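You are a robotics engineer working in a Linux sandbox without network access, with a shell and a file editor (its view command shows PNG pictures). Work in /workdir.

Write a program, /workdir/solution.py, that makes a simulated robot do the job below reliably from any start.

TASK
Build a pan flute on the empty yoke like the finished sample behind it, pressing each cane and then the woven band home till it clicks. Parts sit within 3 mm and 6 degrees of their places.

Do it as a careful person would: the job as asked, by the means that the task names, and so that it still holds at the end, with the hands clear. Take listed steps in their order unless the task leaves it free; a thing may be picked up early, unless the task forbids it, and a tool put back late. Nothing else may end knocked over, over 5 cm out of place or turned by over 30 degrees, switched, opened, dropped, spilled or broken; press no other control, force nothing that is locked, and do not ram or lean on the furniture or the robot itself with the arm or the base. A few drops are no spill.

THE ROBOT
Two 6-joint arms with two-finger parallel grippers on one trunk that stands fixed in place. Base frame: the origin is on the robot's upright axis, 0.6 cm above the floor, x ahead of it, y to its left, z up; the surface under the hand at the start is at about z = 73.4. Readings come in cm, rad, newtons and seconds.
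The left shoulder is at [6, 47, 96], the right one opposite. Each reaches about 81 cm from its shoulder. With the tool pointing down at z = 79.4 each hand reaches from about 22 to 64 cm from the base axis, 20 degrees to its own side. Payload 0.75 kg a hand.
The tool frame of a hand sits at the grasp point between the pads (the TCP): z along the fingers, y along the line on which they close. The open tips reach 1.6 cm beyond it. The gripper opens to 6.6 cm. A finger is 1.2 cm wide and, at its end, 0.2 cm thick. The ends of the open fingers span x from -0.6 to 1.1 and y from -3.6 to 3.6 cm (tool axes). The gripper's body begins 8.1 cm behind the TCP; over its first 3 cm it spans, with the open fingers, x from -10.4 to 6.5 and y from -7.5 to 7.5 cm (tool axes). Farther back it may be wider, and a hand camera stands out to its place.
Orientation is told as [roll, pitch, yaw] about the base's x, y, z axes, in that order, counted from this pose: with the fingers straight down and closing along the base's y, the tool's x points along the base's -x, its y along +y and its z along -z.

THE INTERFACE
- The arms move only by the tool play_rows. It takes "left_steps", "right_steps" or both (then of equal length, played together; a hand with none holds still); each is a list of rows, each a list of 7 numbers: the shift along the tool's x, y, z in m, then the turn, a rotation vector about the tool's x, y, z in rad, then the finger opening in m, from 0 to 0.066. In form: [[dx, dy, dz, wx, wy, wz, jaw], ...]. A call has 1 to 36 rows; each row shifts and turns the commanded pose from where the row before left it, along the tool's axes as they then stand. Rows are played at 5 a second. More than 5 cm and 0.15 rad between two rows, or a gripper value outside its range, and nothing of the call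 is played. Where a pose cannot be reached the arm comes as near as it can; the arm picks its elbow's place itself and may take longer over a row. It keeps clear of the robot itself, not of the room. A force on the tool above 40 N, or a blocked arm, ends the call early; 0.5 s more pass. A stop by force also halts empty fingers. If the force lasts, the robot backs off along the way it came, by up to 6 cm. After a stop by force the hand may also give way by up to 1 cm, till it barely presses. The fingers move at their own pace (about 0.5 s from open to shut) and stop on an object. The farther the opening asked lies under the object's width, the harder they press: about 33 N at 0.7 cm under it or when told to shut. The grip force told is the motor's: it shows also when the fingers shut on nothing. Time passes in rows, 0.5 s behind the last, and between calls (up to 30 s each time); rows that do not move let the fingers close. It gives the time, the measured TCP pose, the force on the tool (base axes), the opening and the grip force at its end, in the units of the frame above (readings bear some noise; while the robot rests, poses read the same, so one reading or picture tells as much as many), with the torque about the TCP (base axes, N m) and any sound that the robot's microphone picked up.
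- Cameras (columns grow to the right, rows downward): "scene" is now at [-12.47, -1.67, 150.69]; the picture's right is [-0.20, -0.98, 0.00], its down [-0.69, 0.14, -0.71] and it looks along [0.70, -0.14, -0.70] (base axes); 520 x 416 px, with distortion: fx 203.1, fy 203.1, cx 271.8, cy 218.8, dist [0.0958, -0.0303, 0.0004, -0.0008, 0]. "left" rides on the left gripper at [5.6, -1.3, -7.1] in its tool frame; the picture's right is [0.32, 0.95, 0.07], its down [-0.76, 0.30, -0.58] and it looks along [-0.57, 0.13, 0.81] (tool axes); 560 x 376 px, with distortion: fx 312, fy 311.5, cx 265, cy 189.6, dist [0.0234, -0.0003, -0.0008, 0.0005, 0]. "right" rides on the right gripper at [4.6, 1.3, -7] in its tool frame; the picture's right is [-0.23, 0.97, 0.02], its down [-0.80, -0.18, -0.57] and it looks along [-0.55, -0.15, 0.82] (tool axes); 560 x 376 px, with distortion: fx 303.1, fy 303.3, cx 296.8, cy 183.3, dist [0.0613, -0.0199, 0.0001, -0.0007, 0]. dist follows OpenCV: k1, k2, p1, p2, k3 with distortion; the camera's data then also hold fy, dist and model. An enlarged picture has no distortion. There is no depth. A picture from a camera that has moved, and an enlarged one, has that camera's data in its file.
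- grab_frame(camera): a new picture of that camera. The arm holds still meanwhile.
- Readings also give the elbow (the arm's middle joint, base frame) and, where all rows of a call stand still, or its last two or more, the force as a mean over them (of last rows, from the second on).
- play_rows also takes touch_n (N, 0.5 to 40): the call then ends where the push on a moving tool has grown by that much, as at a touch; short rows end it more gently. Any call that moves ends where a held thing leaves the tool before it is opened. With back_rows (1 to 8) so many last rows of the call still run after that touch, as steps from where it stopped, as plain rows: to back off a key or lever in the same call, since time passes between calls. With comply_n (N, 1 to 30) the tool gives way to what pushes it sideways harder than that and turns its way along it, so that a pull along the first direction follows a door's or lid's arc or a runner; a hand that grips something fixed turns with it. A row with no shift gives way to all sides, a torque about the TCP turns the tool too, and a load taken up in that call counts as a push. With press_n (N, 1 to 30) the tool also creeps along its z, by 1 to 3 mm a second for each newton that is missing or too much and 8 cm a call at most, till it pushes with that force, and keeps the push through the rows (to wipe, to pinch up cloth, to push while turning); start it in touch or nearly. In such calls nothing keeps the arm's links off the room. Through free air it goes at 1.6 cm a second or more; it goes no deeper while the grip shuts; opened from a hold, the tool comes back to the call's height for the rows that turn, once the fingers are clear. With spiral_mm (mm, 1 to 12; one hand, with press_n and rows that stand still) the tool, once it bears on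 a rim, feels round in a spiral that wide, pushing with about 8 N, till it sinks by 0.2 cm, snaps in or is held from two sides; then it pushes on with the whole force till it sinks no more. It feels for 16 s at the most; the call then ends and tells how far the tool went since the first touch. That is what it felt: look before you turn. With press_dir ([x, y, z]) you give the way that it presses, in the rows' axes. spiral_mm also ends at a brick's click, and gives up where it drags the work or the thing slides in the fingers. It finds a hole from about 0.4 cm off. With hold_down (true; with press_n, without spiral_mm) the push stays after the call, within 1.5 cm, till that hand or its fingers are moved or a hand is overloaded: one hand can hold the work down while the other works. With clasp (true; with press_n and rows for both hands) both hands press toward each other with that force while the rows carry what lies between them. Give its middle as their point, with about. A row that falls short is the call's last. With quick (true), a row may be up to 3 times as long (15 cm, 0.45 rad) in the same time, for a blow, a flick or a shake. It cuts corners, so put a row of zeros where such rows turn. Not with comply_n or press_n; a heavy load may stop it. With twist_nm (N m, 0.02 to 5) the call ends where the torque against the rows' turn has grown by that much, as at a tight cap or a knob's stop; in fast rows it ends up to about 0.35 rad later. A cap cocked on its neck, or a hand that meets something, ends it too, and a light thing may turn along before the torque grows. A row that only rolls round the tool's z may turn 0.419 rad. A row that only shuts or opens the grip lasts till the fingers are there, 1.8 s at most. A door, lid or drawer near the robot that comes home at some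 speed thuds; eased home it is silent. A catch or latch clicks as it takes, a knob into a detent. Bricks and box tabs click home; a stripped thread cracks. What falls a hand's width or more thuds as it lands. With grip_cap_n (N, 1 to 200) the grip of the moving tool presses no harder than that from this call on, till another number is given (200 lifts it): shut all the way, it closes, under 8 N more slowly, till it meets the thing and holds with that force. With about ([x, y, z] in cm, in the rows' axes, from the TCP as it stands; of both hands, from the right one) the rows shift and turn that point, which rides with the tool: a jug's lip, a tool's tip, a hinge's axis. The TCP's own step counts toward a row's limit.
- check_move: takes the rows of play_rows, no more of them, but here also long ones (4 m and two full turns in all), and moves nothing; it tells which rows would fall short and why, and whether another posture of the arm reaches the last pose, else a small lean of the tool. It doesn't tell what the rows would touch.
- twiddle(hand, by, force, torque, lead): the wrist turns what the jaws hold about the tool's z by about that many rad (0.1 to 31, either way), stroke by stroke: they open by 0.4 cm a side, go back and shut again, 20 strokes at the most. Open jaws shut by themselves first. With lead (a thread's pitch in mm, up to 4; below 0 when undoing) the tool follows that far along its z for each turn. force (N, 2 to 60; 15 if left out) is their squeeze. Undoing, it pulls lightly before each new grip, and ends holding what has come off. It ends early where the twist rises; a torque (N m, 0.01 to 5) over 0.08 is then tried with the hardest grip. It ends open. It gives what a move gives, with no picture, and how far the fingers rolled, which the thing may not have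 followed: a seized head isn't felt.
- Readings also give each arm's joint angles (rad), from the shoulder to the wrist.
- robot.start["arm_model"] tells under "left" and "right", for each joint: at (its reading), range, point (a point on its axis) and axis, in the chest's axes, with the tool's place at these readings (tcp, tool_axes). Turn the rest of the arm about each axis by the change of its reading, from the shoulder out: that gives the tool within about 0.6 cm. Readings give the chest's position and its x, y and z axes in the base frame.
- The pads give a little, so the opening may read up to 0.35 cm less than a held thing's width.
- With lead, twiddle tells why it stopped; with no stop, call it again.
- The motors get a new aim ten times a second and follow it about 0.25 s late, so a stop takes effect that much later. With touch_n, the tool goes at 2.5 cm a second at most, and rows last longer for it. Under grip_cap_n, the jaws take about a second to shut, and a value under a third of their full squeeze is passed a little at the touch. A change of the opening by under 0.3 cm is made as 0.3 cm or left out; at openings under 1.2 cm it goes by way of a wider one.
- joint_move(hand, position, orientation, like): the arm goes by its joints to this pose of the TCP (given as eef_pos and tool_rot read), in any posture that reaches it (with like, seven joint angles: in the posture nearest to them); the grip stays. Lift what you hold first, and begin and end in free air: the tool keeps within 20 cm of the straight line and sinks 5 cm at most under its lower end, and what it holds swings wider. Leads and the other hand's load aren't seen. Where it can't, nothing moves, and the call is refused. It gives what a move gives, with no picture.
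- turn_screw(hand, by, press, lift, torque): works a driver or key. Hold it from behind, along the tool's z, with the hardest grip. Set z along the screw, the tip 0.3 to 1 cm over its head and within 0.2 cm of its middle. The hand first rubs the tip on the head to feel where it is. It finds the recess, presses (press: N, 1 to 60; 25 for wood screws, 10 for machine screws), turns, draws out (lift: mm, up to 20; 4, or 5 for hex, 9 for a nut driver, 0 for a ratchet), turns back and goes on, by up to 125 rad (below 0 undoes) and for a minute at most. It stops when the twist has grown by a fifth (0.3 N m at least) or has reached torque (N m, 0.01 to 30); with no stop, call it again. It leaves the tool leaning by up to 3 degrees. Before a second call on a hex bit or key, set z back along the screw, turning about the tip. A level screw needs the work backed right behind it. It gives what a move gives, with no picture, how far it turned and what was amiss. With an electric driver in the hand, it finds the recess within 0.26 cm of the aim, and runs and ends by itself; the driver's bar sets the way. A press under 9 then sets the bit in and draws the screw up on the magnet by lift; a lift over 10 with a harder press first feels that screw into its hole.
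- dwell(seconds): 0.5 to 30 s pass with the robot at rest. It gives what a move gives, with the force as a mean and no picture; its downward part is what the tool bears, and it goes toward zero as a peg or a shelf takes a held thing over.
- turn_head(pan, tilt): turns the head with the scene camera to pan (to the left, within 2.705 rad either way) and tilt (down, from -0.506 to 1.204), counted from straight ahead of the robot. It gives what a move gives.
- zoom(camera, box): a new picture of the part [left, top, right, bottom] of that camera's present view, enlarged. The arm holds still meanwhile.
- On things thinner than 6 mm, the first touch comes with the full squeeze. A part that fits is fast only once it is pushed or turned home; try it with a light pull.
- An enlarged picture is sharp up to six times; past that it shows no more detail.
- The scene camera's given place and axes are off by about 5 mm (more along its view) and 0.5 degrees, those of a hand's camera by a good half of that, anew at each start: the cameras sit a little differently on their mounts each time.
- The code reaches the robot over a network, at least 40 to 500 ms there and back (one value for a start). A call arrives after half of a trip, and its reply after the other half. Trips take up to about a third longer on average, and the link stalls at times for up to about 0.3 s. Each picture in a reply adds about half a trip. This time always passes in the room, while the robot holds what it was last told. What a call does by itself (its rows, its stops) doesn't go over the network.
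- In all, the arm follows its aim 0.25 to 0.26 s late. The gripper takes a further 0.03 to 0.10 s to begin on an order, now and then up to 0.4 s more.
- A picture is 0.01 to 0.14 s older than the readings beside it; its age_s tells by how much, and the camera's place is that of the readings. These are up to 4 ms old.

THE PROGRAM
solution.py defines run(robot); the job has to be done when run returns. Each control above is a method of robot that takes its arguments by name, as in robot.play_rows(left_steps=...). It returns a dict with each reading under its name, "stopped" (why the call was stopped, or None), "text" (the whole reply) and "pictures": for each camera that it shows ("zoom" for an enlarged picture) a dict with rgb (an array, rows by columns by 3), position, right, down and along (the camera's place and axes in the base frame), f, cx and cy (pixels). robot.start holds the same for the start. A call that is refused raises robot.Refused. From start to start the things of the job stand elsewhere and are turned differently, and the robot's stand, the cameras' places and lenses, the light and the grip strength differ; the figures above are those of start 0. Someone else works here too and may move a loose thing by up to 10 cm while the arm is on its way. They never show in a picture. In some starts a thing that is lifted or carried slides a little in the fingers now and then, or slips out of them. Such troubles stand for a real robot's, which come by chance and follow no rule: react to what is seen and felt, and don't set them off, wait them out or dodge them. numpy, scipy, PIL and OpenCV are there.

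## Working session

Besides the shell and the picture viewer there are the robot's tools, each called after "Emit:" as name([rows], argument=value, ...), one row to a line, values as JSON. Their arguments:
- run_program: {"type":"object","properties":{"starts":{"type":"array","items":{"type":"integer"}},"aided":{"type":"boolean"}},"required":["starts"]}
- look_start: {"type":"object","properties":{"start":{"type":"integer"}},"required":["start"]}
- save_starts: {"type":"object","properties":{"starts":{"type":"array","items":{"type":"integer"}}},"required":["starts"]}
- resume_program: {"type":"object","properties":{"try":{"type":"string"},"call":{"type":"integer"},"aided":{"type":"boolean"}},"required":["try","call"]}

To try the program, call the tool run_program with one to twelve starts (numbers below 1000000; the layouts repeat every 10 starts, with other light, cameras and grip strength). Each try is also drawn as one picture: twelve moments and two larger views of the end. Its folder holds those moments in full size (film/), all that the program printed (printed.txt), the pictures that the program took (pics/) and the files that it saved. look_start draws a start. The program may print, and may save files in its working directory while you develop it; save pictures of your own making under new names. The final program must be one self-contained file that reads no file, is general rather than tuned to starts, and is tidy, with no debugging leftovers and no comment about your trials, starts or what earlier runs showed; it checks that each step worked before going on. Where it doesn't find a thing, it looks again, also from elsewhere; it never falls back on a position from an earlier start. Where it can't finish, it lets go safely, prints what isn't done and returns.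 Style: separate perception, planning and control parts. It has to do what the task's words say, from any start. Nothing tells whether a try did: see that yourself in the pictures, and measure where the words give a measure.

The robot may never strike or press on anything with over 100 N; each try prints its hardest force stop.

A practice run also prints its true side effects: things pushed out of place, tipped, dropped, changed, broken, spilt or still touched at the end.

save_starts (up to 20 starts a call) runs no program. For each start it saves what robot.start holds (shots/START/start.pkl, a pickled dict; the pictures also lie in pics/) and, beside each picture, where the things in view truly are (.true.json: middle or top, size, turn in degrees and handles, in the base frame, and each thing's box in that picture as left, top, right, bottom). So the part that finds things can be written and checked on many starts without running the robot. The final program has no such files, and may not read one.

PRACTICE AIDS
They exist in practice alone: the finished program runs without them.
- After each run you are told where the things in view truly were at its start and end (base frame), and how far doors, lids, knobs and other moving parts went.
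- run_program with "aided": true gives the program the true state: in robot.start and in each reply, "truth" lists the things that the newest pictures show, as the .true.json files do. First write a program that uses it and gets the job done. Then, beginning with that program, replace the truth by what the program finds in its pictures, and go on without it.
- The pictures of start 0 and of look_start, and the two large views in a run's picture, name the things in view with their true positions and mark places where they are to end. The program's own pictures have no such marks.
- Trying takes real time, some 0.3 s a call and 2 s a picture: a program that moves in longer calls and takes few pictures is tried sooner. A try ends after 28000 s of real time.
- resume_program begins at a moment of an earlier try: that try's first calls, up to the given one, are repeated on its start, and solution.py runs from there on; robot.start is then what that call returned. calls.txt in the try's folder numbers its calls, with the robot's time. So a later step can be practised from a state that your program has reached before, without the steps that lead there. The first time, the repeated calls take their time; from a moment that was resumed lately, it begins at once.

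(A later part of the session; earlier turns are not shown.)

```bash
cd /workdir && wc -l src/*.py && cat src/60_arm.py
```

```text
  191 src/00_head.py
   41 src/10_parts.py
   47 src/15_hand.py
  227 src/20_fit.py
  355 src/30_see.py
   93 src/40_kin.py
  240 src/50_plan.py
  214 src/60_arm.py
  321 src/70_job.py
 1729 total
# ======================================================================================
# Control: one arm
# ======================================================================================

class Link:
    """Passes calls on to the robot, and counts the sounds in its replies.

    pops: the parts heard to come off again; clicks: those heard to snap home, less the pops.
    """

    def __init__(self, robot):
        self.robot, self.start, self.clicks, self.pops = robot, robot.start, 0, 0
        self.chest = pose(self.start["chest position"], np.transpose(self.start["chest axes"]))

    def call(self, control, **arguments):
        try:
            reply = getattr(self.robot, control)(**arguments)
        except self.robot.Refused as refusal:
            raise Trouble(f"{control} was refused: {refusal}") from refusal
        for sounds in re.findall("heard:(.*)", reply["text"]):
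            self.clicks += sounds.count("snap") + sounds.count("click") - sounds.count("pop")
            self.pops += sounds.count("pop")
        return reply


class Arm:
    """Drives one soft arm along joint paths and keeps count of its commanded posture, the aim.

    error: the hand's true pose in the frame of the tool as read; held: the load's pose in the hand;
    drag: to which side friction holds each joint back, from -1 to 1.
    """

    STIFFNESS = np.array([60, 240, 230, 75, 80, 15]) * 100.0  # N cm / rad

    def __init__(self, link, name):
        start = link.start
        self.link, self.name, self.side = link, name, 1 if name == "left" else -1
        self.nominal = Linkage(start["arm_model"][name], link.chest)
        self.linkage = Linkage(start["arm_model"][name], link.chest)
        self.rest = self.linkage.posture(pose(self.linkage.shoulder + (30, 0, 8), TOOL_DOWN))
        self.jaw, self.load, self.held, self.error = OPEN, None, None, np.eye(4)
        self.read(start)
        self.aim, self.drag = self.q + self.sag(self.q), np.zeros(6)
        turn = Rotation.from_euler("xyz", start[name + "_tool_rot"]).as_matrix()
        self.camera = inverse(pose(start[name + "_eef_pos"], turn @ TOOL_DOWN)) @ View(start["pictures"][name]).frame

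    @property
    def hand(self):
        return self.linkage.forward(self.q) @ self.error

    def seen_at(self, hand):
        self.error = inverse(self.linkage.forward(self.q)) @ hand

    def posture(self, hand):
        return self.linkage.posture(hand @ inverse(self.error))

    def shape(self, jaw):
        return hand_shape(round(jaw, 1), tuple(carry(self.camera, -1.1 * Z).round(1)))

    def bodies(self):
        joints = self.linkage.links(self.q)[1]
        return [Body(self.shape(self.width), self.hand),
                Body(FOREARM, pose(joints[2], align(Z, joints[4] - joints[2])))]

    def read(self, reply):
        self.q = np.array(reply[self.name + "_joint angles"])[JOINTS]
        self.width = reply[self.name + "_grip_width"]
        if self.load and self.holds(self.load):
            self.load.frame = self.hand @ self.held
        elif self.load:
            self.load.frame, self.load = None, None

    def holds(self, part):
        return -0.8 < self.width - girth(part) < 0.45

    def sag(self, q):
        """How far the aim has to lie beyond a posture to bear the arm's weight."""
        tool, points, _ = self.linkage.links(q)
        out = unit((points[4] - points[1]) * (1, 1, 0))
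        elbow, hand = (points[2] - points[1]) @ out, (0.8 * points[4] + 0.2 * tool[:3, 3] - points[2]) @ out
        return np.array([0, -0.00055 * elbow - 0.00035 * hand, -0.00038 * hand, 0, 0, 0])

    def lag(self, q):
        """How far friction keeps each moving joint behind the aim."""
        return np.array([0.0048, 0.001, 0.003, 0.0025, 0.002, 0.004]) + 0.58 * np.abs(self.sag(q))

    def play(self, aims):
        """Sends the aim through these postures, one to a row."""
        rows, load = [], self.load
        for a, b in itertools.pairwise([self.aim, *aims]):
            between = np.linspace(a, b, int(self.span(a, b) / 4.4) + 2)
            for before, after in itertools.pairwise(map(self.nominal.forward, between)):
                step = inverse(before) @ after
                rows.append(np.r_[step[:3, 3] / 100, spin_of(step[:3, :3]), self.jaw / 100].tolist())
        self.aim = aims[-1]
        for first in range(0, len(rows), 36):
            reply = self.link.call("play_rows", **{self.name + "_steps": rows[first:first + 36]})
            self.read(reply)
            if reply["stopped"]:
                self.aim, self.drag = self.q + self.sag(self.q), np.zeros(6)
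                raise Trouble(f"the {self.name} arm stopped: {reply['stopped']}")
        if self.load is not load:
            raise Trouble(f"the {load.name} slipped out")

    def span(self, a, b):
        """The length of the way between two postures, with turns counted as travel."""
        rates = np.array([self.linkage.jacobian(q) @ (b - a) for q in (a, (a + b) / 2, b)])
        return max(np.linalg.norm(rates[:, :3], axis=1).max(), 30 * np.linalg.norm(rates[:, 3:], axis=1).max(),
                   20 * np.abs(b - a).max(), 1e-6)

    def paced(self, postures, pace):
        """The path from here through these postures, cut into steps that ease in and out."""
        corners = np.array([self.q, *postures])
        marks = np.cumsum([0.0] + [self.span(a, b) for a, b in itertools.pairwise(corners)])
        count = int(np.ceil(marks[-1] / pace)) + 2
        speeds = np.minimum(np.minimum(np.arange(count), np.arange(count)[::-1]) + 1, 3)
        stops = np.cumsum(speeds) / speeds.sum() * marks[-1]
        return list(np.column_stack([np.interp(stops, marks, joint) for joint in corners.T]))

    def steps(self, postures):
        """Goes through these postures, leading each joint by its sag and its friction."""
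        bias, aims = self.aim - self.q - self.sag(self.q) - self.lag(self.q) * self.drag, []
        for before, q in itertools.pairwise([self.q, *postures]):
            self.drag = np.clip(self.drag + (q - before) / 0.001, -1, 1)
            aims.append(q + self.sag(q) + self.lag(q) * self.drag + bias)
        self.play(aims)
        if np.linalg.norm(offset(*map(self.linkage.forward, (self.q, postures[-1])))[:3]) > 4:
            self.reset_aim()
            raise Trouble(f"the {self.name} arm was held back")

    def follow(self, postures, pace=3.5):
        self.steps(self.paced(postures, pace))

    def line_to(self, hand):
        """Postures along the straight way of the hand to this pose."""
        step = inverse(self.hand) @ hand
        shares = np.linspace(0, 1, int(np.linalg.norm(step[:3, 3]) / 1.2) + 2)[1:]
        postures = [self.posture(self.hand @ pose(share * step[:3, 3], spin(share * spin_of(step[:3, :3]))))
                    for share in shares]
        if postures[-1] is None:
            raise Trouble(f"the {self.name} arm cannot reach there")
        return [q for q in postures if q is not None]

    def slide(self, hand, pace=1.2):
        self.follow(self.line_to(hand), pace)

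    def settle(self, hand, within=0.17):
        """Slides to the pose, and again while it is missed."""
        for _ in range(4):
            self.slide(hand)
            if np.linalg.norm((hand - self.hand)[:3, 3]) < within:
                break

    def steady(self):
        """Waits till the joints have stopped creeping."""
        for _ in range(3):
            before = self.q
            self.play([self.aim])
            if np.abs(self.q - before).max() < 0.002:
                break

    def urge(self, hand, push, sways):
        """Bears upward from this pose with that force, and outward with each of the sways in turn."""
        q = self.line_to(hand)[-1]
        out = unit((hand[:3, 3] - self.linkage.shoulder) * (1, 1, 0))
        yields = self.linkage.jacobian(q)[:3] / self.STIFFNESS
        self.play([q + self.sag(q) + (push * Z + sway * out) @ yields for sway in sways])

    def relax(self):
        self.drag = np.zeros(6)
        self.play(np.linspace(self.aim, self.q + self.sag(self.q), 3)[1:])

    def lift(self):
        """Lifts the load straight up, clear of a rack."""
        start = self.hand
        for height in (1.4, 2.8, LIFT):
            self.slide(raised(start, height))
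            if self.hand[2, 3] - start[2, 3] < height - 0.7:
                return self.draw_out(start)

    def draw_out(self, start):
        """Lets a load that sits tight creep out under a pull that the grip can bear."""
        for patience in range(70):
            before = self.hand[2, 3]
            self.urge(raised(start, before - start[2, 3]), 21, np.zeros(min(4 + 3 * patience, 36)))
            if self.hand[2, 3] - start[2, 3] > LIFT - 0.7:
                break
        free = self.hand[2, 3] - before > 0.6
        self.relax()
        if not free:
            self.held = inverse(self.hand) @ start @ self.held
            raise Trouble(f"the {self.load.name} is stuck")

    def press(self, clicks, travel, most):
        """Pushes straight down, ever harder and at last rocking, till that many clicks are counted."""
        start, sunk, push = self.hand, 0.0, 9
        while self.link.clicks < clicks and sunk < travel and push <= most:
            self.urge(raised(start, -sunk), -push, (0, 0, 0) if push < 17 else (0, 7, 7, -7, -7, 0))
            gain, sunk = start[2, 3] - self.hand[2, 3] - sunk, start[2, 3] - self.hand[2, 3]
            push += 4 * (gain < 0.3)

    def reset_aim(self):
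        """Sets the aim anew by the robot's own joint move, which takes an absolute pose."""
        self.aim, self.drag = self.q + self.sag(self.q), np.zeros(6)
        tool = self.nominal.forward(self.aim)
        angles = Rotation.from_matrix(tool[:3, :3] @ TOOL_DOWN).as_euler("xyz")
        self.read(self.link.call("joint_move", hand=self.name, position=tool[:3, 3].tolist(),
                                 orientation=angles.tolist(), like=np.insert(self.aim, 2, 0).tolist()))

    def grip(self, jaw):
        self.jaw = min(jaw, OPEN)
        self.play([self.aim] * 2)
```

```bash
cd /workdir && cat src/70_job.py
```

```text
# ======================================================================================
# Control: the job
# ======================================================================================

ATTEMPTS = 7


class Job:
    """The arm nearer the yoke builds. The other passes it the far parts and lends its camera."""

    def __init__(self, robot):
        self.link = Link(robot)
        self.bench = Bench(self.link.chest)
        self.arms = [Arm(self.link, name) for name in ("left", "right")]
        self.eyes, self.planner = Eyes(self.link, self.bench, self.arms), Planner(self.bench, self.arms)
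        self.builder = self.helper = self.post = None

    def build(self):
        self.persist(self.survey)
        for arm in self.arms:
            self.persist(self.calibrate, arm)
        for part in self.bench.canes[::-self.builder.side] + [self.bench.band]:
            self.persist(self.mount, part)

    def persist(self, step, *arguments):
        """Does a step, and after a mishap recovers and does it anew."""
        for attempt in range(1, ATTEMPTS + 1):
            try:
                if attempt > 1:
                    self.recover()
                return step(*arguments)
            except Trouble as trouble:
                if attempt == ATTEMPTS:
                    raise
                print(f"Trying again, as {trouble}.")

    def recover(self):
        """Parks the arms, and forgets the places of the parts that are no longer seen there."""
        self.park()
        for part in self.bench.loose():
            if part.frame is not None:
                self.eyes.find_again(part, self.eyes.from_head)

    def park(self):
        """Empties the hands and takes the arms to rest."""
        for arm in sorted(self.arms, key=lambda arm: arm.load is not None):
            arm.relax()
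            if arm.load and not self.bench.bears(arm.load):
                self.back_off(arm, Z)
                self.put(arm, self.planner.set_aside(arm))
            else:
                self.release(arm)
        for arm in self.arms:
            arm.error = np.eye(4)
            self.travel(arm, arm.rest)
            arm.reset_aim()

    # ---- Getting to know the bench and the arms

    def survey(self):
        for arm in self.arms:
            arm.follow([arm.q - (0, 0.1, 0, 0, 0, 0), arm.rest])
            arm.reset_aim()
            self.eyes.mount_camera(arm)
        pans = [0.0, 0.3, -0.3]
        while not self.eyes.find_fixtures():
            if not pans:
                raise Trouble("the yoke and its two racks were not found")
            self.eyes.turn_head(pans.pop(), 0.9)
        self.eyes.find_racked(self.bench.canes, self.eyes.from_head)
        self.eyes.find_on_table(self.bench.band, self.eyes.from_head)
        self.builder, self.helper = sorted(
            self.arms, key=lambda arm: np.linalg.norm(arm.linkage.shoulder - self.bench.yoke.middle))

    def calibrate(self, arm):
        """Learns the errors of the arm's readings from four views of the fixtures."""
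        views = 0
        for q in self.planner.outlooks(arm):
            self.travel(arm, q)
            if self.eyes.find_hand(arm, tries=25000 // (1 + views))[1]:
                arm.linkage.learn(arm.q, arm.hand)
                arm.error, views = np.eye(4), views + 1
            if views == 4:
                break
        if views < 2:
            raise Trouble(f"the {arm.name} camera does not make out the fixtures")
        self.travel(arm, arm.rest)

    def looks(self):
        """Ways to look over the bench: from the head, then from each hand in several postures."""
        yield self.eyes.from_head
        for arm in (self.builder, self.helper):
            arm.jaw = OPEN
            for q in self.planner.outlooks(arm):
                self.travel(arm, q)
                if self.eyes.find_hand(arm)[1]:
                    yield functools.partial(self.eyes.from_hand, arm)
            self.travel(arm, arm.rest)

    def locate(self, part):
        if part.frame is None and not any(self.eyes.find_lost(part, look) for look in self.looks()):
            raise Trouble(f"the {part.name} was not found")

    # ---- Moving, taking and letting go

    def travel(self, arm, goal, onward=()):
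        """Takes the arm to a posture. The other goes to rest if it is in the way of that or of the onward poses."""
        postures = [goal, *map(arm.posture, onward)]
        if any(q is None for q in postures):
            raise Trouble(f"the {arm.name} arm cannot reach there")
        other = self.arms[arm is self.arms[0]]
        room = min(self.planner.clearance(arm, q, arm.width, other.bodies(), arm.load, ground=False) for q in postures)
        route = self.planner.route(arm, goal) if room > 2.5 else None
        if route is None and np.abs(other.q - other.rest).max() > 0.1:
            self.travel(other, other.rest)
            route = self.planner.route(arm, goal)
        if route is None:
            raise Trouble(f"there is no clear way for the {arm.name} arm")
        arm.follow(route)

    def back_off(self, arm, way):
        hand = self.planner.way_out(arm, arm.hand, way)
        if not np.allclose(hand, arm.hand):
            arm.slide(hand)

    def pick(self, arm, part, hand):
        hold = inverse(part.frame) @ hand
        arm.jaw, arm.error = girth(part) + GRIP_ROOM, np.eye(4)
        self.travel(arm, arm.posture(hand @ pose(-STAND_OFF * Z)), [hand, raised(hand, LIFT)])
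        self.eyes.sight(arm, part)
        arm.settle(part.frame @ hold)
        arm.grip(0.0)
        if not arm.holds(part):
            raise Trouble(f"the grip missed the {part.name}")
        arm.load, arm.held = part, inverse(arm.hand) @ part.frame
        arm.lift()
        arm.error = np.eye(4)

    def release(self, arm):
        arm.load = None
        arm.grip(arm.width + RELEASE_ROOM + 0.15)
        self.back_off(arm, -arm.hand[:3, 2])

    def bring(self, arm, goal, shift, watcher=None):
        """Carries the load to the goal shifted so, and sees that it can still go there. Gives the goal as turned."""
        part = arm.load
        goal = self.planner.placing(arm, part, goal, inverse(arm.held), arm.q)[1]
        if goal is None:
            raise Trouble(f"the {part.name} cannot be placed by this grip")
        self.travel(arm, arm.posture(pose(shift) @ goal @ inverse(arm.held)))
        if watcher:
            self.post_helper()
        self.eyes.watch(arm, watcher, carried=True)
        if self.planner.rate(arm, [raised(goal, 1.0) @ inverse(arm.held)], arm.width, [part]) < -0.7:
            raise Trouble(f"the {part.name} has slid too far in the grip")
        return goal

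    def put(self, arm, spot):
        """Lowers the load onto the table in short steps, till the hand falls behind them."""
        hand = self.bring(arm, spot, 2.5 * Z) @ inverse(arm.held)
        for height in np.arange(0.6, -1.6, -0.3):
            arm.slide(raised(hand, height))
            if height < 0.5 and arm.hand[2, 3] - hand[2, 3] - height > 0.22:
                return self.release(arm)
        raise Trouble("the table was not felt")

    def fetch(self, part):
        """Gets the part into the builder's hand, by way of the table if need be."""
        band = self.bench.band
        for _ in range(3):
            rating, hand = self.planner.transfer(self.builder, part, part.frame, self.bench.seat(part))
            better, relay = self.planner.relay(self.builder, part) if rating < 0.35 else (0, None)
            if hand is not None and better < rating + 0.1:
                return self.pick(self.builder, part, hand)
            if relay is None and band.distance(part.spine()[0]).min() < 4:
                relay = self.planner.relay(self.builder, band)[1]
            if relay is None:
                break
            arm, thing, hand, spot = relay
            self.pick(arm, thing, hand)
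            self.put(arm, spot)
        raise Trouble(f"no way was found to take the {part.name}")

    # ---- Building

    def post_helper(self):
        """Brings the helper's camera to where it watches the yoke."""
        if self.post is None or np.abs(self.helper.q - self.post).max() > 0.01:
            self.helper.jaw, self.helper.error = OPEN, np.eye(4)
            self.travel(self.helper, self.planner.viewpoint(self.helper, self.bench.yoke.middle + 6 * Z))
            self.eyes.find_hand(self.helper, but=[self.builder.load])
            self.post = self.helper.q

    def guide(self, frame, pace):
        """Slides the builder's load to that pose, and looks where it has got to."""
        self.builder.slide(frame @ inverse(self.builder.held), pace)
        self.builder.steady()
        self.eyes.watch(self.builder, self.helper)

    def enter(self, cane, seat):
        """Dips the leaning cane's rim into its hole, draws it against the wall and rights it there."""
        arm, axes = self.builder, self.bench.yoke.frame[:3, :3]
        mouth, low = raised(seat, YOKE_TOP - CANE_SEAT), axes @ unit(np.array([-0.5 * arm.side, -1, 0]))

        def leaning(lean, shift, height):
            tilt = turn_about(mouth[:3, 3], spin(np.cross(Z, low) * lean * DEG))
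            return pose(shift * low + height * Z) @ tilt @ mouth

        for height in (1.3, 0.9, 0.5):
            self.guide(leaning(9, -0.15, height), height)
            if np.linalg.norm((cane.frame - leaning(9, -0.15, 0))[:2, 3]) < 0.22:
                break
        for _ in range(3):
            arm.slide(leaning(9, -0.15, -0.2) @ inverse(arm.held), 0.4)
            if cane.frame[2, 3] - mouth[2, 3] < 0.15:
                break
        path = [arm.line_to(leaning(*stage) @ inverse(arm.held))[-1]
                for stage in ((9, 0.3, -0.3), (4, 0.2, -0.6), (0, 0, -0.9))]
        arm.follow(path[:1], 0.2)
        arm.follow(path[1:], 0.8)
        self.eyes.watch(arm, self.helper)
        return (inverse(mouth) @ cane.frame)[2, 3] < -0.3

    def insert(self, cane, clicks):
        arm = self.builder
        above = (COLLAR_LOW + 3.2) * Z - 1.2 * arm.side * self.bench.yoke.axis
        seat = self.bring(arm, self.bench.seat(cane), above, self.helper)
        for _ in range(4):
            if self.enter(cane, seat):
                break
            arm.relax()
            self.guide(pose(above) @ seat, 1.2)
        else:
            raise Trouble(f"the {cane.name} does not go into its hole")
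        arm.slide(raised(seat, 0.2) @ inverse(arm.held), 0.5)
        if self.bench.gap(cane) < 0.7:
            arm.press(clicks, 1.0, 21)

    def pass_over(self, band, cane):
        """Lines the band's hole up over its cane and lowers it, trying a little to each side if it catches."""
        seat = self.bench.seat(band)
        hole, _, top = carry(inverse(seat) @ cane.frame, cane.shape.high[2] * Z)
        for aside in 0.1 * np.array([0 * X, 0 * X, Y, -Y, X, -X]):
            goal = seat @ pose(aside + top * Z)
            for height in (1.1, 0.9, 0.8, 0.7, 0.7):
                miss = carry(band.frame - goal, hole * X)
                if np.hypot(*miss[:2]) < 0.13 and miss[2] < 1.5:
                    break
                self.guide(raised(goal, height), 0.5)
            self.guide(raised(goal, -1.1), 0.3)
            if carry(band.frame - goal, hole * X)[2] < -0.5:
                return
        raise Trouble(f"the band does not go over the {cane.name}")

    def thread(self, band, clicks):
        arm, above = self.builder, (CANE_SEAT + CANE_LENGTHS[0] + 2.5 - BAND_SEAT) * Z
        seat = self.bring(arm, self.bench.seat(band), above, self.helper)
        for cane in self.bench.canes[:2]:
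            self.pass_over(band, cane)
        for height in np.linspace(self.bench.gap(band), 0.1, 6)[1:]:
            arm.slide(raised(seat, height) @ inverse(arm.held), 0.3)
            if self.bench.gap(band) > height + 0.9:
                break
        arm.press(clicks, self.bench.gap(band) + 0.7, 21)

    def push_home(self, part, clicks):
        """Presses on top of a part with the fingertips."""
        jaw, room = (ASTRIDE, 1.5) if part is self.bench.band else (0.0, 0.0)
        for arm in (self.builder, self.helper):
            hand = self.planner.pressing(arm, part, jaw + room)[1]
            if hand is not None:
                break
        else:
            return
        hold, clear = inverse(part.frame) @ hand, self.planner.way_out(arm, raised(hand, 2.5), -hand[:3, 2])
        arm.grip(jaw + room)
        self.travel(arm, arm.posture(clear), [hand])
        self.eyes.sight(arm, part)
        arm.settle(raised(part.frame @ hold, 0.6))
        arm.jaw = jaw
        arm.slide(raised(part.frame @ hold, -0.1), 0.2)
        arm.press(clicks, self.bench.gap(part) + 0.9, 33)
        arm.relax()
        arm.jaw = jaw + room
        arm.slide(clear)

    def mount(self, part):
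        clicks = len(self.bench.seated) + 1
        for loose in self.bench.loose():
            self.locate(loose)
        if not self.bench.engaged(part):
            self.fetch(part)
            self.link.clicks = min(self.link.clicks, clicks - 1)
            (self.thread if part is self.bench.band else self.insert)(part, clicks)
            self.builder.relax()
            self.release(self.builder)
        self.secure(part, clicks)
        part.frame = self.bench.seat(part)
        self.bench.seated.append(part)

    def secure(self, part, clicks):
        """Presses on the part, and after a pop on the others too, till no click is missing."""
        for suspect in [part, part] + (self.bench.seated[::-1] if self.link.pops else []):
            if self.link.clicks < clicks:
                self.post_helper()
                self.eyes.inspect(suspect, self.helper)
                self.push_home(suspect, clicks)
        self.post_helper()
        if not self.eyes.inspect(part, self.helper) or self.link.clicks < clicks:
            raise Trouble(f"the {part.name} is not home")


def run(robot):
    job = Job(robot)
    for stage in (job.build, job.park):
        try:
            stage()
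        except Trouble as trouble:
            print(f"Giving up, as {trouble}.")
    missing = ", ".join(part.name for part in job.bench.loose())
    print(f"Not pressed home: {missing}." if missing else "The pan flute is built.")
```

```bash
cd /workdir && cat src/30_see.py
```

```text
# ======================================================================================
# Perception: finding the things
# ======================================================================================

TABLE_ABOUT = 73.4
WORK_AREA = ((18.0, -66.0), (78.0, 66.0))
CELL = 0.5
WARMTH, REDNESS = np.array([1, 0, -1]), np.array([1, -1.5, 0.5])


class Trouble(Exception):
    """A step did not work."""


class Bench:
    """What is known about the things on the table, and from where the head sees them."""

    def __init__(self, chest):
        self.table, self.head, self.deck = TABLE_ABOUT, None, Body(DECK, chest)
        self.stand, self.yoke, self.racks = None, None, []
        self.canes = [Body(shape, None, name + " cane") for shape, name in zip(CANES, CANE_NAMES)]
        self.band = Body(BAND, None, "band")
        self.seated = []

    def things(self, but=()):
        return [body for body in (self.stand, self.yoke, *self.racks, *self.canes, self.band)
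                if body is not None and body.frame is not None and body not in but]

    def loose(self):
        return [part for part in (*self.canes, self.band) if part not in self.seated]

    def seat(self, part):
        """The pose of a cane or of the band on the finished flute."""
        if part is self.band:
            return self.yoke.frame @ pose(BAND_SEAT * Z)
        return self.yoke.frame @ pose((HOLES[self.canes.index(part)], 0, CANE_SEAT))

    def gap(self, part):
        """How high a part is over its seat."""
        return part.frame[2, 3] - self.seat(part)[2, 3]

    def bears(self, part):
        """Whether a part would stay where it is without the hand."""
        return self.engaged(part) or part.corners[:, 2].min() < self.table + RACK_FLOOR + 0.6

    def engaged(self, part):
        """Whether a part is so far on its way onto the yoke that it can only slide home."""
        place = inverse(self.seat(part)) @ part.frame
        return np.hypot(*place[:2, 3]) < 0.8 and place[2, 3] < 3.0 and place[2, 2] > np.cos(12 * DEG)


def corners(frame, low, high):
    return carry(frame, list(itertools.product(*zip(low, high))))


def both_ways(frame):
    return frame, frame @ pose(axes=spin(np.pi * Z))


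def girth(part):
    """The width of a cane or of the band between the jaws."""
    return BAND_WIDTH if part.shape is BAND else 2 * CANE_RADII[CANES.index(part.shape)]


def lies(frame):
    return abs(frame[2, 2]) < 0.7


def lying(cane):
    """The pose of a cane that lies along x on its collar and its top end, with its middle over the origin."""
    length = cane.shape.high[2]
    top = pose((length / 2, 0, girth(cane) / 2), spin((90 * DEG + 0.2 / (length - COLLAR_HIGH)) * Y))
    return top @ pose(-length * Z)


class Eyes:
    """Takes pictures and keeps the bench up to date. The head camera sets the frame."""

    def __init__(self, link, bench, arms):
        self.link, self.bench, self.arms = link, bench, arms
        self.whole = {name: View(picture) for name, picture in link.start["pictures"].items()}
        self.wood = None  # how much warmer in colour wood is than the table

    def turn_head(self, pan, tilt):
        self.link.call("turn_head", pan=pan, tilt=tilt)
        self.whole["scene"] = View(self.link.call("grab_frame", camera="scene")["pictures"]["scene"])

    def _zoom(self, camera, points, margin):
        whole = self.whole[camera]
        padded = np.vstack([points + margin * axis for axis in (X, Y, Z, -X, -Y, -Z)])
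        pixels = np.clip(whole.raw_pixels(padded), 0, whole.size)
        half = whole.size * np.clip((np.ptp(pixels, axis=0) / whole.size).max(), 1 / 6, 0.94) / 2
        middle = np.clip((pixels.min(0) + pixels.max(0)) / 2, half, whole.size - half)
        box = np.rint(np.r_[middle - half, middle + half]).astype(int).tolist()
        view = View(self.link.call("zoom", camera=camera, box=box)["pictures"]["zoom"])
        view.frame = whole.frame
        return view

    def _screens(self, viewer=None):
        limbs = [body for arm in self.arms if arm is not viewer for body in arm.bodies()]
        return [*self.bench.things(), self.bench.deck, *limbs]

    def from_head(self, points, margin=2.0):
        view = self._zoom("scene", points, margin)
        view.screens = self._screens()
        return view

    def from_hand(self, arm, points=None, margin=1.0):
        """A picture from a hand's camera, all of it or round the points, with its fingers masked."""
        self.whole[arm.name].frame = arm.hand @ arm.camera
        if points is None:
            view = View(self.link.call("grab_frame", camera=arm.name)["pictures"][arm.name])
            view.frame = arm.hand @ arm.camera
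        else:
            view = self._zoom(arm.name, points, margin)
        for side in SIDES:
            for levels in itertools.pairwise(FINGER[:4, 0]):
                outline = view.project(carry(arm.hand, finger_points(arm.width, side, levels)))
                cv2.fillConvexPoly(view.blind, cv2.convexHull(np.int32(outline)), 1)
        view.blind, view.screens = cv2.dilate(view.blind, np.ones((9, 9), np.uint8)), self._screens(arm)
        return view

    def mount_camera(self, arm):
        """Corrects the camera's place on the hand by where it sees the open fingertips."""
        view = self.from_hand(arm)
        view.blind[:] = 0
        fit = Fit([Body(fingertip_shape(arm.width), arm.hand)], [view], Doubt(view.eye, 0.25, 0.3 * DEG))
        if fit.holds(0.65):
            arm.camera = inverse(fit.frame) @ view.frame

    def plan_view(self, height, look):
        """The work area from above, on a level that high over the table, in log colours less the table's.

        What the known things hide is left blank.
        """
        (x0, y0), (x1, y1) = WORK_AREA
        grid = np.stack(np.meshgrid(np.arange(x0, x1, CELL), np.arange(y0, y1, CELL),
                                    [self.bench.table + height], indexing="ij"), -1)[:, :, 0]
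        view, points = look(grid[::10, ::10].reshape(-1, 3)), grid.reshape(-1, 3)
        beneath = view.eye + (points - view.eye) * (view.eye[2] - self.bench.table) / (view.eye[2] - points[0, 2])
        hidden = np.any([~view.faces(points)] + [body.hides(beneath, view.eye) for body in view.screens], axis=0)
        bare = cv2.dilate(np.uint8(hidden).reshape(grid.shape[:2]), np.ones((3, 3), np.uint8)) == 0
        colours = np.log(np.maximum(view.sample(view.smooth, view.project(grid)), 0) + 10)
        return (colours - np.median(colours[bare], axis=0)) * bare[..., None]

    def bars(self, mask, length, width, count):
        """Level poses on the table of the bars of that size that fill the mask best."""
        reach = np.arange(-round(length / 2 / CELL) - 4, round(length / 2 / CELL) + 5) * CELL
        offsets = np.stack(np.meshgrid(reach, reach, indexing="ij"), -1)
        yaws, fills = np.arange(0, np.pi, 3 * DEG), []
        for yaw in yaws:
            beyond = (np.abs(offsets @ spin(yaw * Z)[:2, :2]) - (length / 2, width / 2)).max(-1)
            inside, rim = np.clip(0.5 - beyond / CELL, 0, 1), (beyond > 0.5) & (beyond < 2)
            fills.append(cv2.filter2D(np.float32(mask), -1, inside / inside.sum() - 0.5 * rim / rim.sum()))
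        fill, found = np.max(fills, axis=0), []
        places = np.moveaxis(np.indices(mask.shape), 0, -1) * CELL + WORK_AREA[0]
        while len(found) < count and fill.max() > 0.2:
            cell = np.unravel_index(fill.argmax(), fill.shape)
            axes = spin(yaws[np.argmax([one[cell] for one in fills])] * Z)
            found.append(pose((*places[cell], self.bench.table), axes))
            fill[(np.abs((places - places[cell]) @ axes[:2, :2]) < (0.7 * length, 0.9 * width)).all(-1)] = 0
        return found

    def _fixtures(self):
        """The fits of the stands and of the racks among the wooden bars, each with its view."""
        warmth, stands, racks = self.plan_view(1.5, self.from_head) @ WARMTH, [], []
        self.wood = np.percentile(warmth, 98.5)
        for guess in (bar for share in (0.4, 0.25, 0.55) for bar in self.bars(warmth > share * self.wood, 22, 7, 9)):
            if any(np.linalg.norm((fit.frame - guess)[:3, 3]) < 12 for fit, _ in stands + racks):
                continue
            view = self.from_head(corners(guess, (-14, -4, 0), (14, 4, 12)), 3.0)
            doubt = Doubt(guess[:3, 3], (1.5, 1.0, 0.1), (0, 0, 3 * DEG), guess[:3, :3]) \
                + Doubt(guess[:3, 3], (0, 0, 1.5), 0.5 * DEG, align(Z, view.eye - guess[:3, 3]))
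            fits = [Fit([Body(RACK, guess)], [view], doubt, tries=10000)]
            fits += [Fit([Body(STAND, frame), Body(YOKE, frame)], [view], doubt, tries=10000)
                     for frame in both_ways(guess)]
            best = max(fits, key=score)
            if best.holds(0.55):
                (racks if best is fits[0] else stands).append((best, view))
            if stands and len(racks) >= 2:
                break
        return stands, racks

    def find_fixtures(self):
        """Whether the yoke on its stand and the two racks are found. They level the head camera."""
        bench, (stands, racks) = self.bench, self._fixtures()
        if not stands or len(racks) < 2:
            return False
        fit, view = stands[0]
        level = turn_about(view.eye, align(fit.frame[:3, 2], Z))
        self.whole["scene"].frame = level @ view.frame
        bench.stand, bench.yoke = Body(STAND, level @ fit.frame), Body(YOKE, level @ fit.frame)
        bench.table, bench.head, bench.racks = bench.stand.frame[2, 3], view.eye, []
        for fit, view in racks:
            view.frame, frame = level @ view.frame, level @ fit.frame
            sight = frame[:3, 3] - view.eye
            frame = pose(view.eye + sight * (bench.table - view.eye[2]) / sight[2],
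                         align(frame[:3, 2], Z) @ frame[:3, :3])
            doubt = Doubt(frame[:3, 3], (0.2, 0.2, 0.05), (0.1 * DEG, 0.1 * DEG, DEG))
            bench.racks.append(Body(RACK, Fit([Body(RACK, frame)], [view], doubt, tries=0).frame))
        return True

    def find_racked(self, canes, look):
        """Whether all these canes are found in rack holes. They are told apart by their lengths."""
        others, fits = [body for body in self.bench.things(canes) if body in self.bench.canes], []
        for rack in self.bench.racks:
            view = look(corners(rack.frame, (-10, -2, 0), (10, 2, 17.5)), 2.0)
            for along in np.arange(-3, 4) * RACK_PITCH / 2:
                foot = carry(rack.frame, (along, 0, RACK_FLOOR))
                if all(np.linalg.norm(other.frame[:3, 3] - foot) > 1.5 for other in others):
                    doubt = Doubt(foot, (0.1, 0.1, 0.03), (0.6 * DEG, 0.6 * DEG, 0))
                    fits.append([Fit([cane.at(pose(foot))], [view], doubt, tries=0) for cane in canes])
        merits = np.array([[(fit.support[0] - 0.45) * fit.counts[0] for fit in row] for row in fits])
        for hole, k in zip(*linear_sum_assignment(-np.maximum(merits, 0))):
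            canes[k].frame = fits[hole][k].frame if fits[hole][k].holds(0.6) else None
        return all(cane.frame is not None for cane in canes)

    def _at_rest(self, part, shift):
        """The doubt about a part. A lying cane may have rolled, and a loose band may have been pushed along."""
        if lies(part.frame):
            return Doubt(min(part.spine()[0], key=lambda point: point[2]), (0.8, 0.8, shift), 8 * DEG)
        along = 2.5 * (part is self.bench.band and not self.bench.engaged(part))
        return Doubt(part.middle, (shift + along, shift, shift), DEG, part.frame[:3, :3])

    def find_again(self, part, look):
        """Finds a part close to where it was, or else forgets its place."""
        fit = Fit([part], [look(part.corners, 3.0)], self._at_rest(part, 0.2), 10000)
        part.frame = fit.frame if fit.holds(0.6) and np.linalg.norm(fit.step[:3]) < 1.0 else None

    def find_lost(self, part, look):
        """Whether a part is found in a rack, on the table or on the yoke."""
        return (part in self.bench.canes and self.find_racked([part], look)
                or self.find_on_table(part, look) or self.find_on_yoke(part, look))

    def find_on_yoke(self, part, look):
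        """Whether a part is found at its seat or stuck above it."""
        guess = raised(self.bench.seat(part), 0.5)
        view = look(part.at(guess).corners, 3.0)
        fit = Fit([part.at(guess)], [view], Doubt(guess[:3, 3], (0.05, 0.05, 1.0), DEG))
        part.frame = fit.frame if fit.holds(0.62) else None
        return part.frame is not None

    def _resting(self, part, bar, eye):
        """Poses in which a part that lies flat or stands would look like this bar, each with its doubt."""
        place = bar[:3, 3]
        for level in both_ways(bar):
            if part is self.bench.band:
                yield level, Doubt(place, (0.7, 0.7, 0.08), (0.2 * DEG, 0.2 * DEG, 3 * DEG))
            else:
                yield level @ lying(part), Doubt(place, (1.2, 0.5, 0.08), (0, DEG, 4 * DEG), bar[:3, :3])
        if part is not self.bench.band:
            foot = place + (eye - place) * (1, 1, 0) * (part.shape.high[2] / 2 - 1) / (eye - place)[2]
            yield pose(foot), Doubt(foot, (1.2, 1.2, 0.05), (0.3 * DEG, 0.3 * DEG, 0))

    def _leaning(self, part, bar):
        """Likewise for a part with one end on the table and the other on something."""
        for level, side in itertools.product(both_ways(bar), SIDES):
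            end = carry(level, side * part.shape.length / 2 * X)
            rest = level if part is self.bench.band else level @ lying(part)
            yield (turn_about(end, spin(side * 12 * DEG * level[:3, 1])) @ rest,
                   Doubt(end, (2.5, 1.0, 0.1), (0.2 * DEG, 6 * DEG, 8 * DEG), bar[:3, :3]))

    def find_on_table(self, part, look):
        """Whether a part is found anywhere on the bare table."""
        if part is self.bench.band:
            redness = self.plan_view(BAND_HEIGHT, look) @ REDNESS
            mask = redness > 0.5 * np.percentile(redness, 99.8)
        else:
            mask = self.plan_view(1.0, look) @ WARMTH > 0.6 * self.wood
        blobs = cv2.connectedComponents(np.uint8(mask))[1]
        mask &= np.bincount(blobs.ravel())[blobs] * CELL ** 2 < 4 * part.shape.length * girth(part)
        for bar in self.bars(mask, part.shape.length, girth(part), 5):
            view = look(corners(bar, (-10, -2, 0), (10, 2, 2)), 3.0)
            level, leaning = (max((Fit([part.at(guess)], [view], doubt, 8000) for guess, doubt in guesses), key=score)
                              for guesses in (self._resting(part, bar, view.eye), self._leaning(part, bar)))
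            fit = leaning if leaning.score > level.score + 0.06 else level
            if fit.holds(0.6):
                part.frame = fit.frame
                return True
        return False

    def find_hand(self, arm, tries=3000, but=()):
        """Corrects where the hand is by how its camera sees the bench. Gives the view, and if that worked."""
        view = self.from_hand(arm)
        fit = Fit(self.bench.things(but), [view], arm.linkage.doubt(arm.q), tries)
        if fit.holds(0.52, 100):
            arm.seen_at(inverse(fit.motion) @ arm.hand)
            view.frame = arm.hand @ arm.camera
        return view, fit.holds(0.52, 100)

    def sight(self, arm, part):
        """Finds a part from the hand that is about to take or press it."""
        view, found = self.find_hand(arm, but=[part])
        fit = Fit([part], [view], self._at_rest(part, 0.2 if found else 0.4), 10000)
        if not fit.holds(0.5) or np.linalg.norm(fit.step[:3]) > 1.5:
            raise Trouble(f"the {part.name} is not where it was")
        part.frame = fit.frame

    def _register(self, view):
        """The fit of the flute, as far as it is built, in a view. The stand helps out while there is little of it."""
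        bench = self.bench
        bodies = [bench.yoke, *bench.seated] + [bench.stand] * (len(bench.seated) < 2)
        fit = Fit(bodies, [view], Doubt(bench.yoke.middle, 0.1, 0.2 * DEG), tries=0)
        if fit.holds(0.68):
            return fit
        return max(fit, Fit(bodies, [view], Doubt(bench.yoke.middle, 0.3, 1.5 * DEG), 10000), key=score)

    def yoke_views(self, watcher, points):
        """Pictures round the points and the yoke from the head and from a hand, both set right by the flute."""
        views = [self.from_head(np.vstack([points, self.bench.yoke.corners])), self.from_hand(watcher, points, 1.2)]
        fits = [self._register(view) for view in views]
        if fits[0].holds(0.6) and np.linalg.norm(fits[0].step * (1, 1, 1, 15, 15, 15)) > 0.8:
            for body in (self.bench.yoke, *self.bench.seated):
                body.frame = fits[0].motion @ body.frame
            raise Trouble("the yoke has shifted on its stand")
        for view, fit in zip(views, fits):
            view.frame = inverse(fit.motion) @ view.frame
        watcher.seen_at(views[1].frame @ inverse(watcher.camera))
        return views

    def watch(self, arm, watcher=None, carried=False):
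        """Finds how the load sits in the hand, from the head and, at the yoke, from the other hand too.

        A load that has just been carried may have slid far, so it is sought more widely.
        """
        part = arm.load
        if watcher:
            views = self.yoke_views(watcher, np.vstack([part.corners, part.at(self.bench.seat(part)).corners]))
        else:
            views = [self.from_head(part.corners)]
        fit, pinch = None, carry(arm.hand, PINCH)
        for scale, tries in ((1, 3000), (3, 20000), (8, 40000)):
            slide = scale * np.array([(0.3, 0.05, 0.3), (0.4 * DEG, 2.5 * DEG, 0.4 * DEG)])
            wider = Fit([part], views, Doubt(pinch, *slide, arm.hand[:3, :3]) + arm.linkage.doubt(arm.q), tries)
            pinched = part.at(wider.frame).distance([pinch])[0] < 0.5
            if fit is None or pinched and wider.score > fit.score + 0.03:
                fit = wider
            if fit.holds(0.56) and not carried:
                break
        if not fit.holds(0.5):
            raise Trouble(f"the {part.name} is not seen in the hand")
        part.frame, arm.held = fit.frame, inverse(arm.hand) @ fit.frame

    def inspect(self, part, watcher):
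        """Finds a part that was left on the yoke, and tells whether it sits in its place."""
        seat = part.frame = self.bench.seat(part)
        views = self.yoke_views(watcher, part.corners)
        fit = max((Fit([part], views, Doubt(seat[:3, 3], (0.05, 0.05, rise), (0.3 * DEG, DEG, 0.1 * DEG), seat[:3, :3]))
                   for rise in (0.15, 1.5)), key=score)
        if not fit.holds(0.5):
            raise Trouble(f"the {part.name} is not seen on the yoke")
        part.frame = fit.frame
        return np.abs(fit.step[:3]).max() < SEAT_GAP and np.linalg.norm(fit.step[3:]) < SEAT_TILT
```

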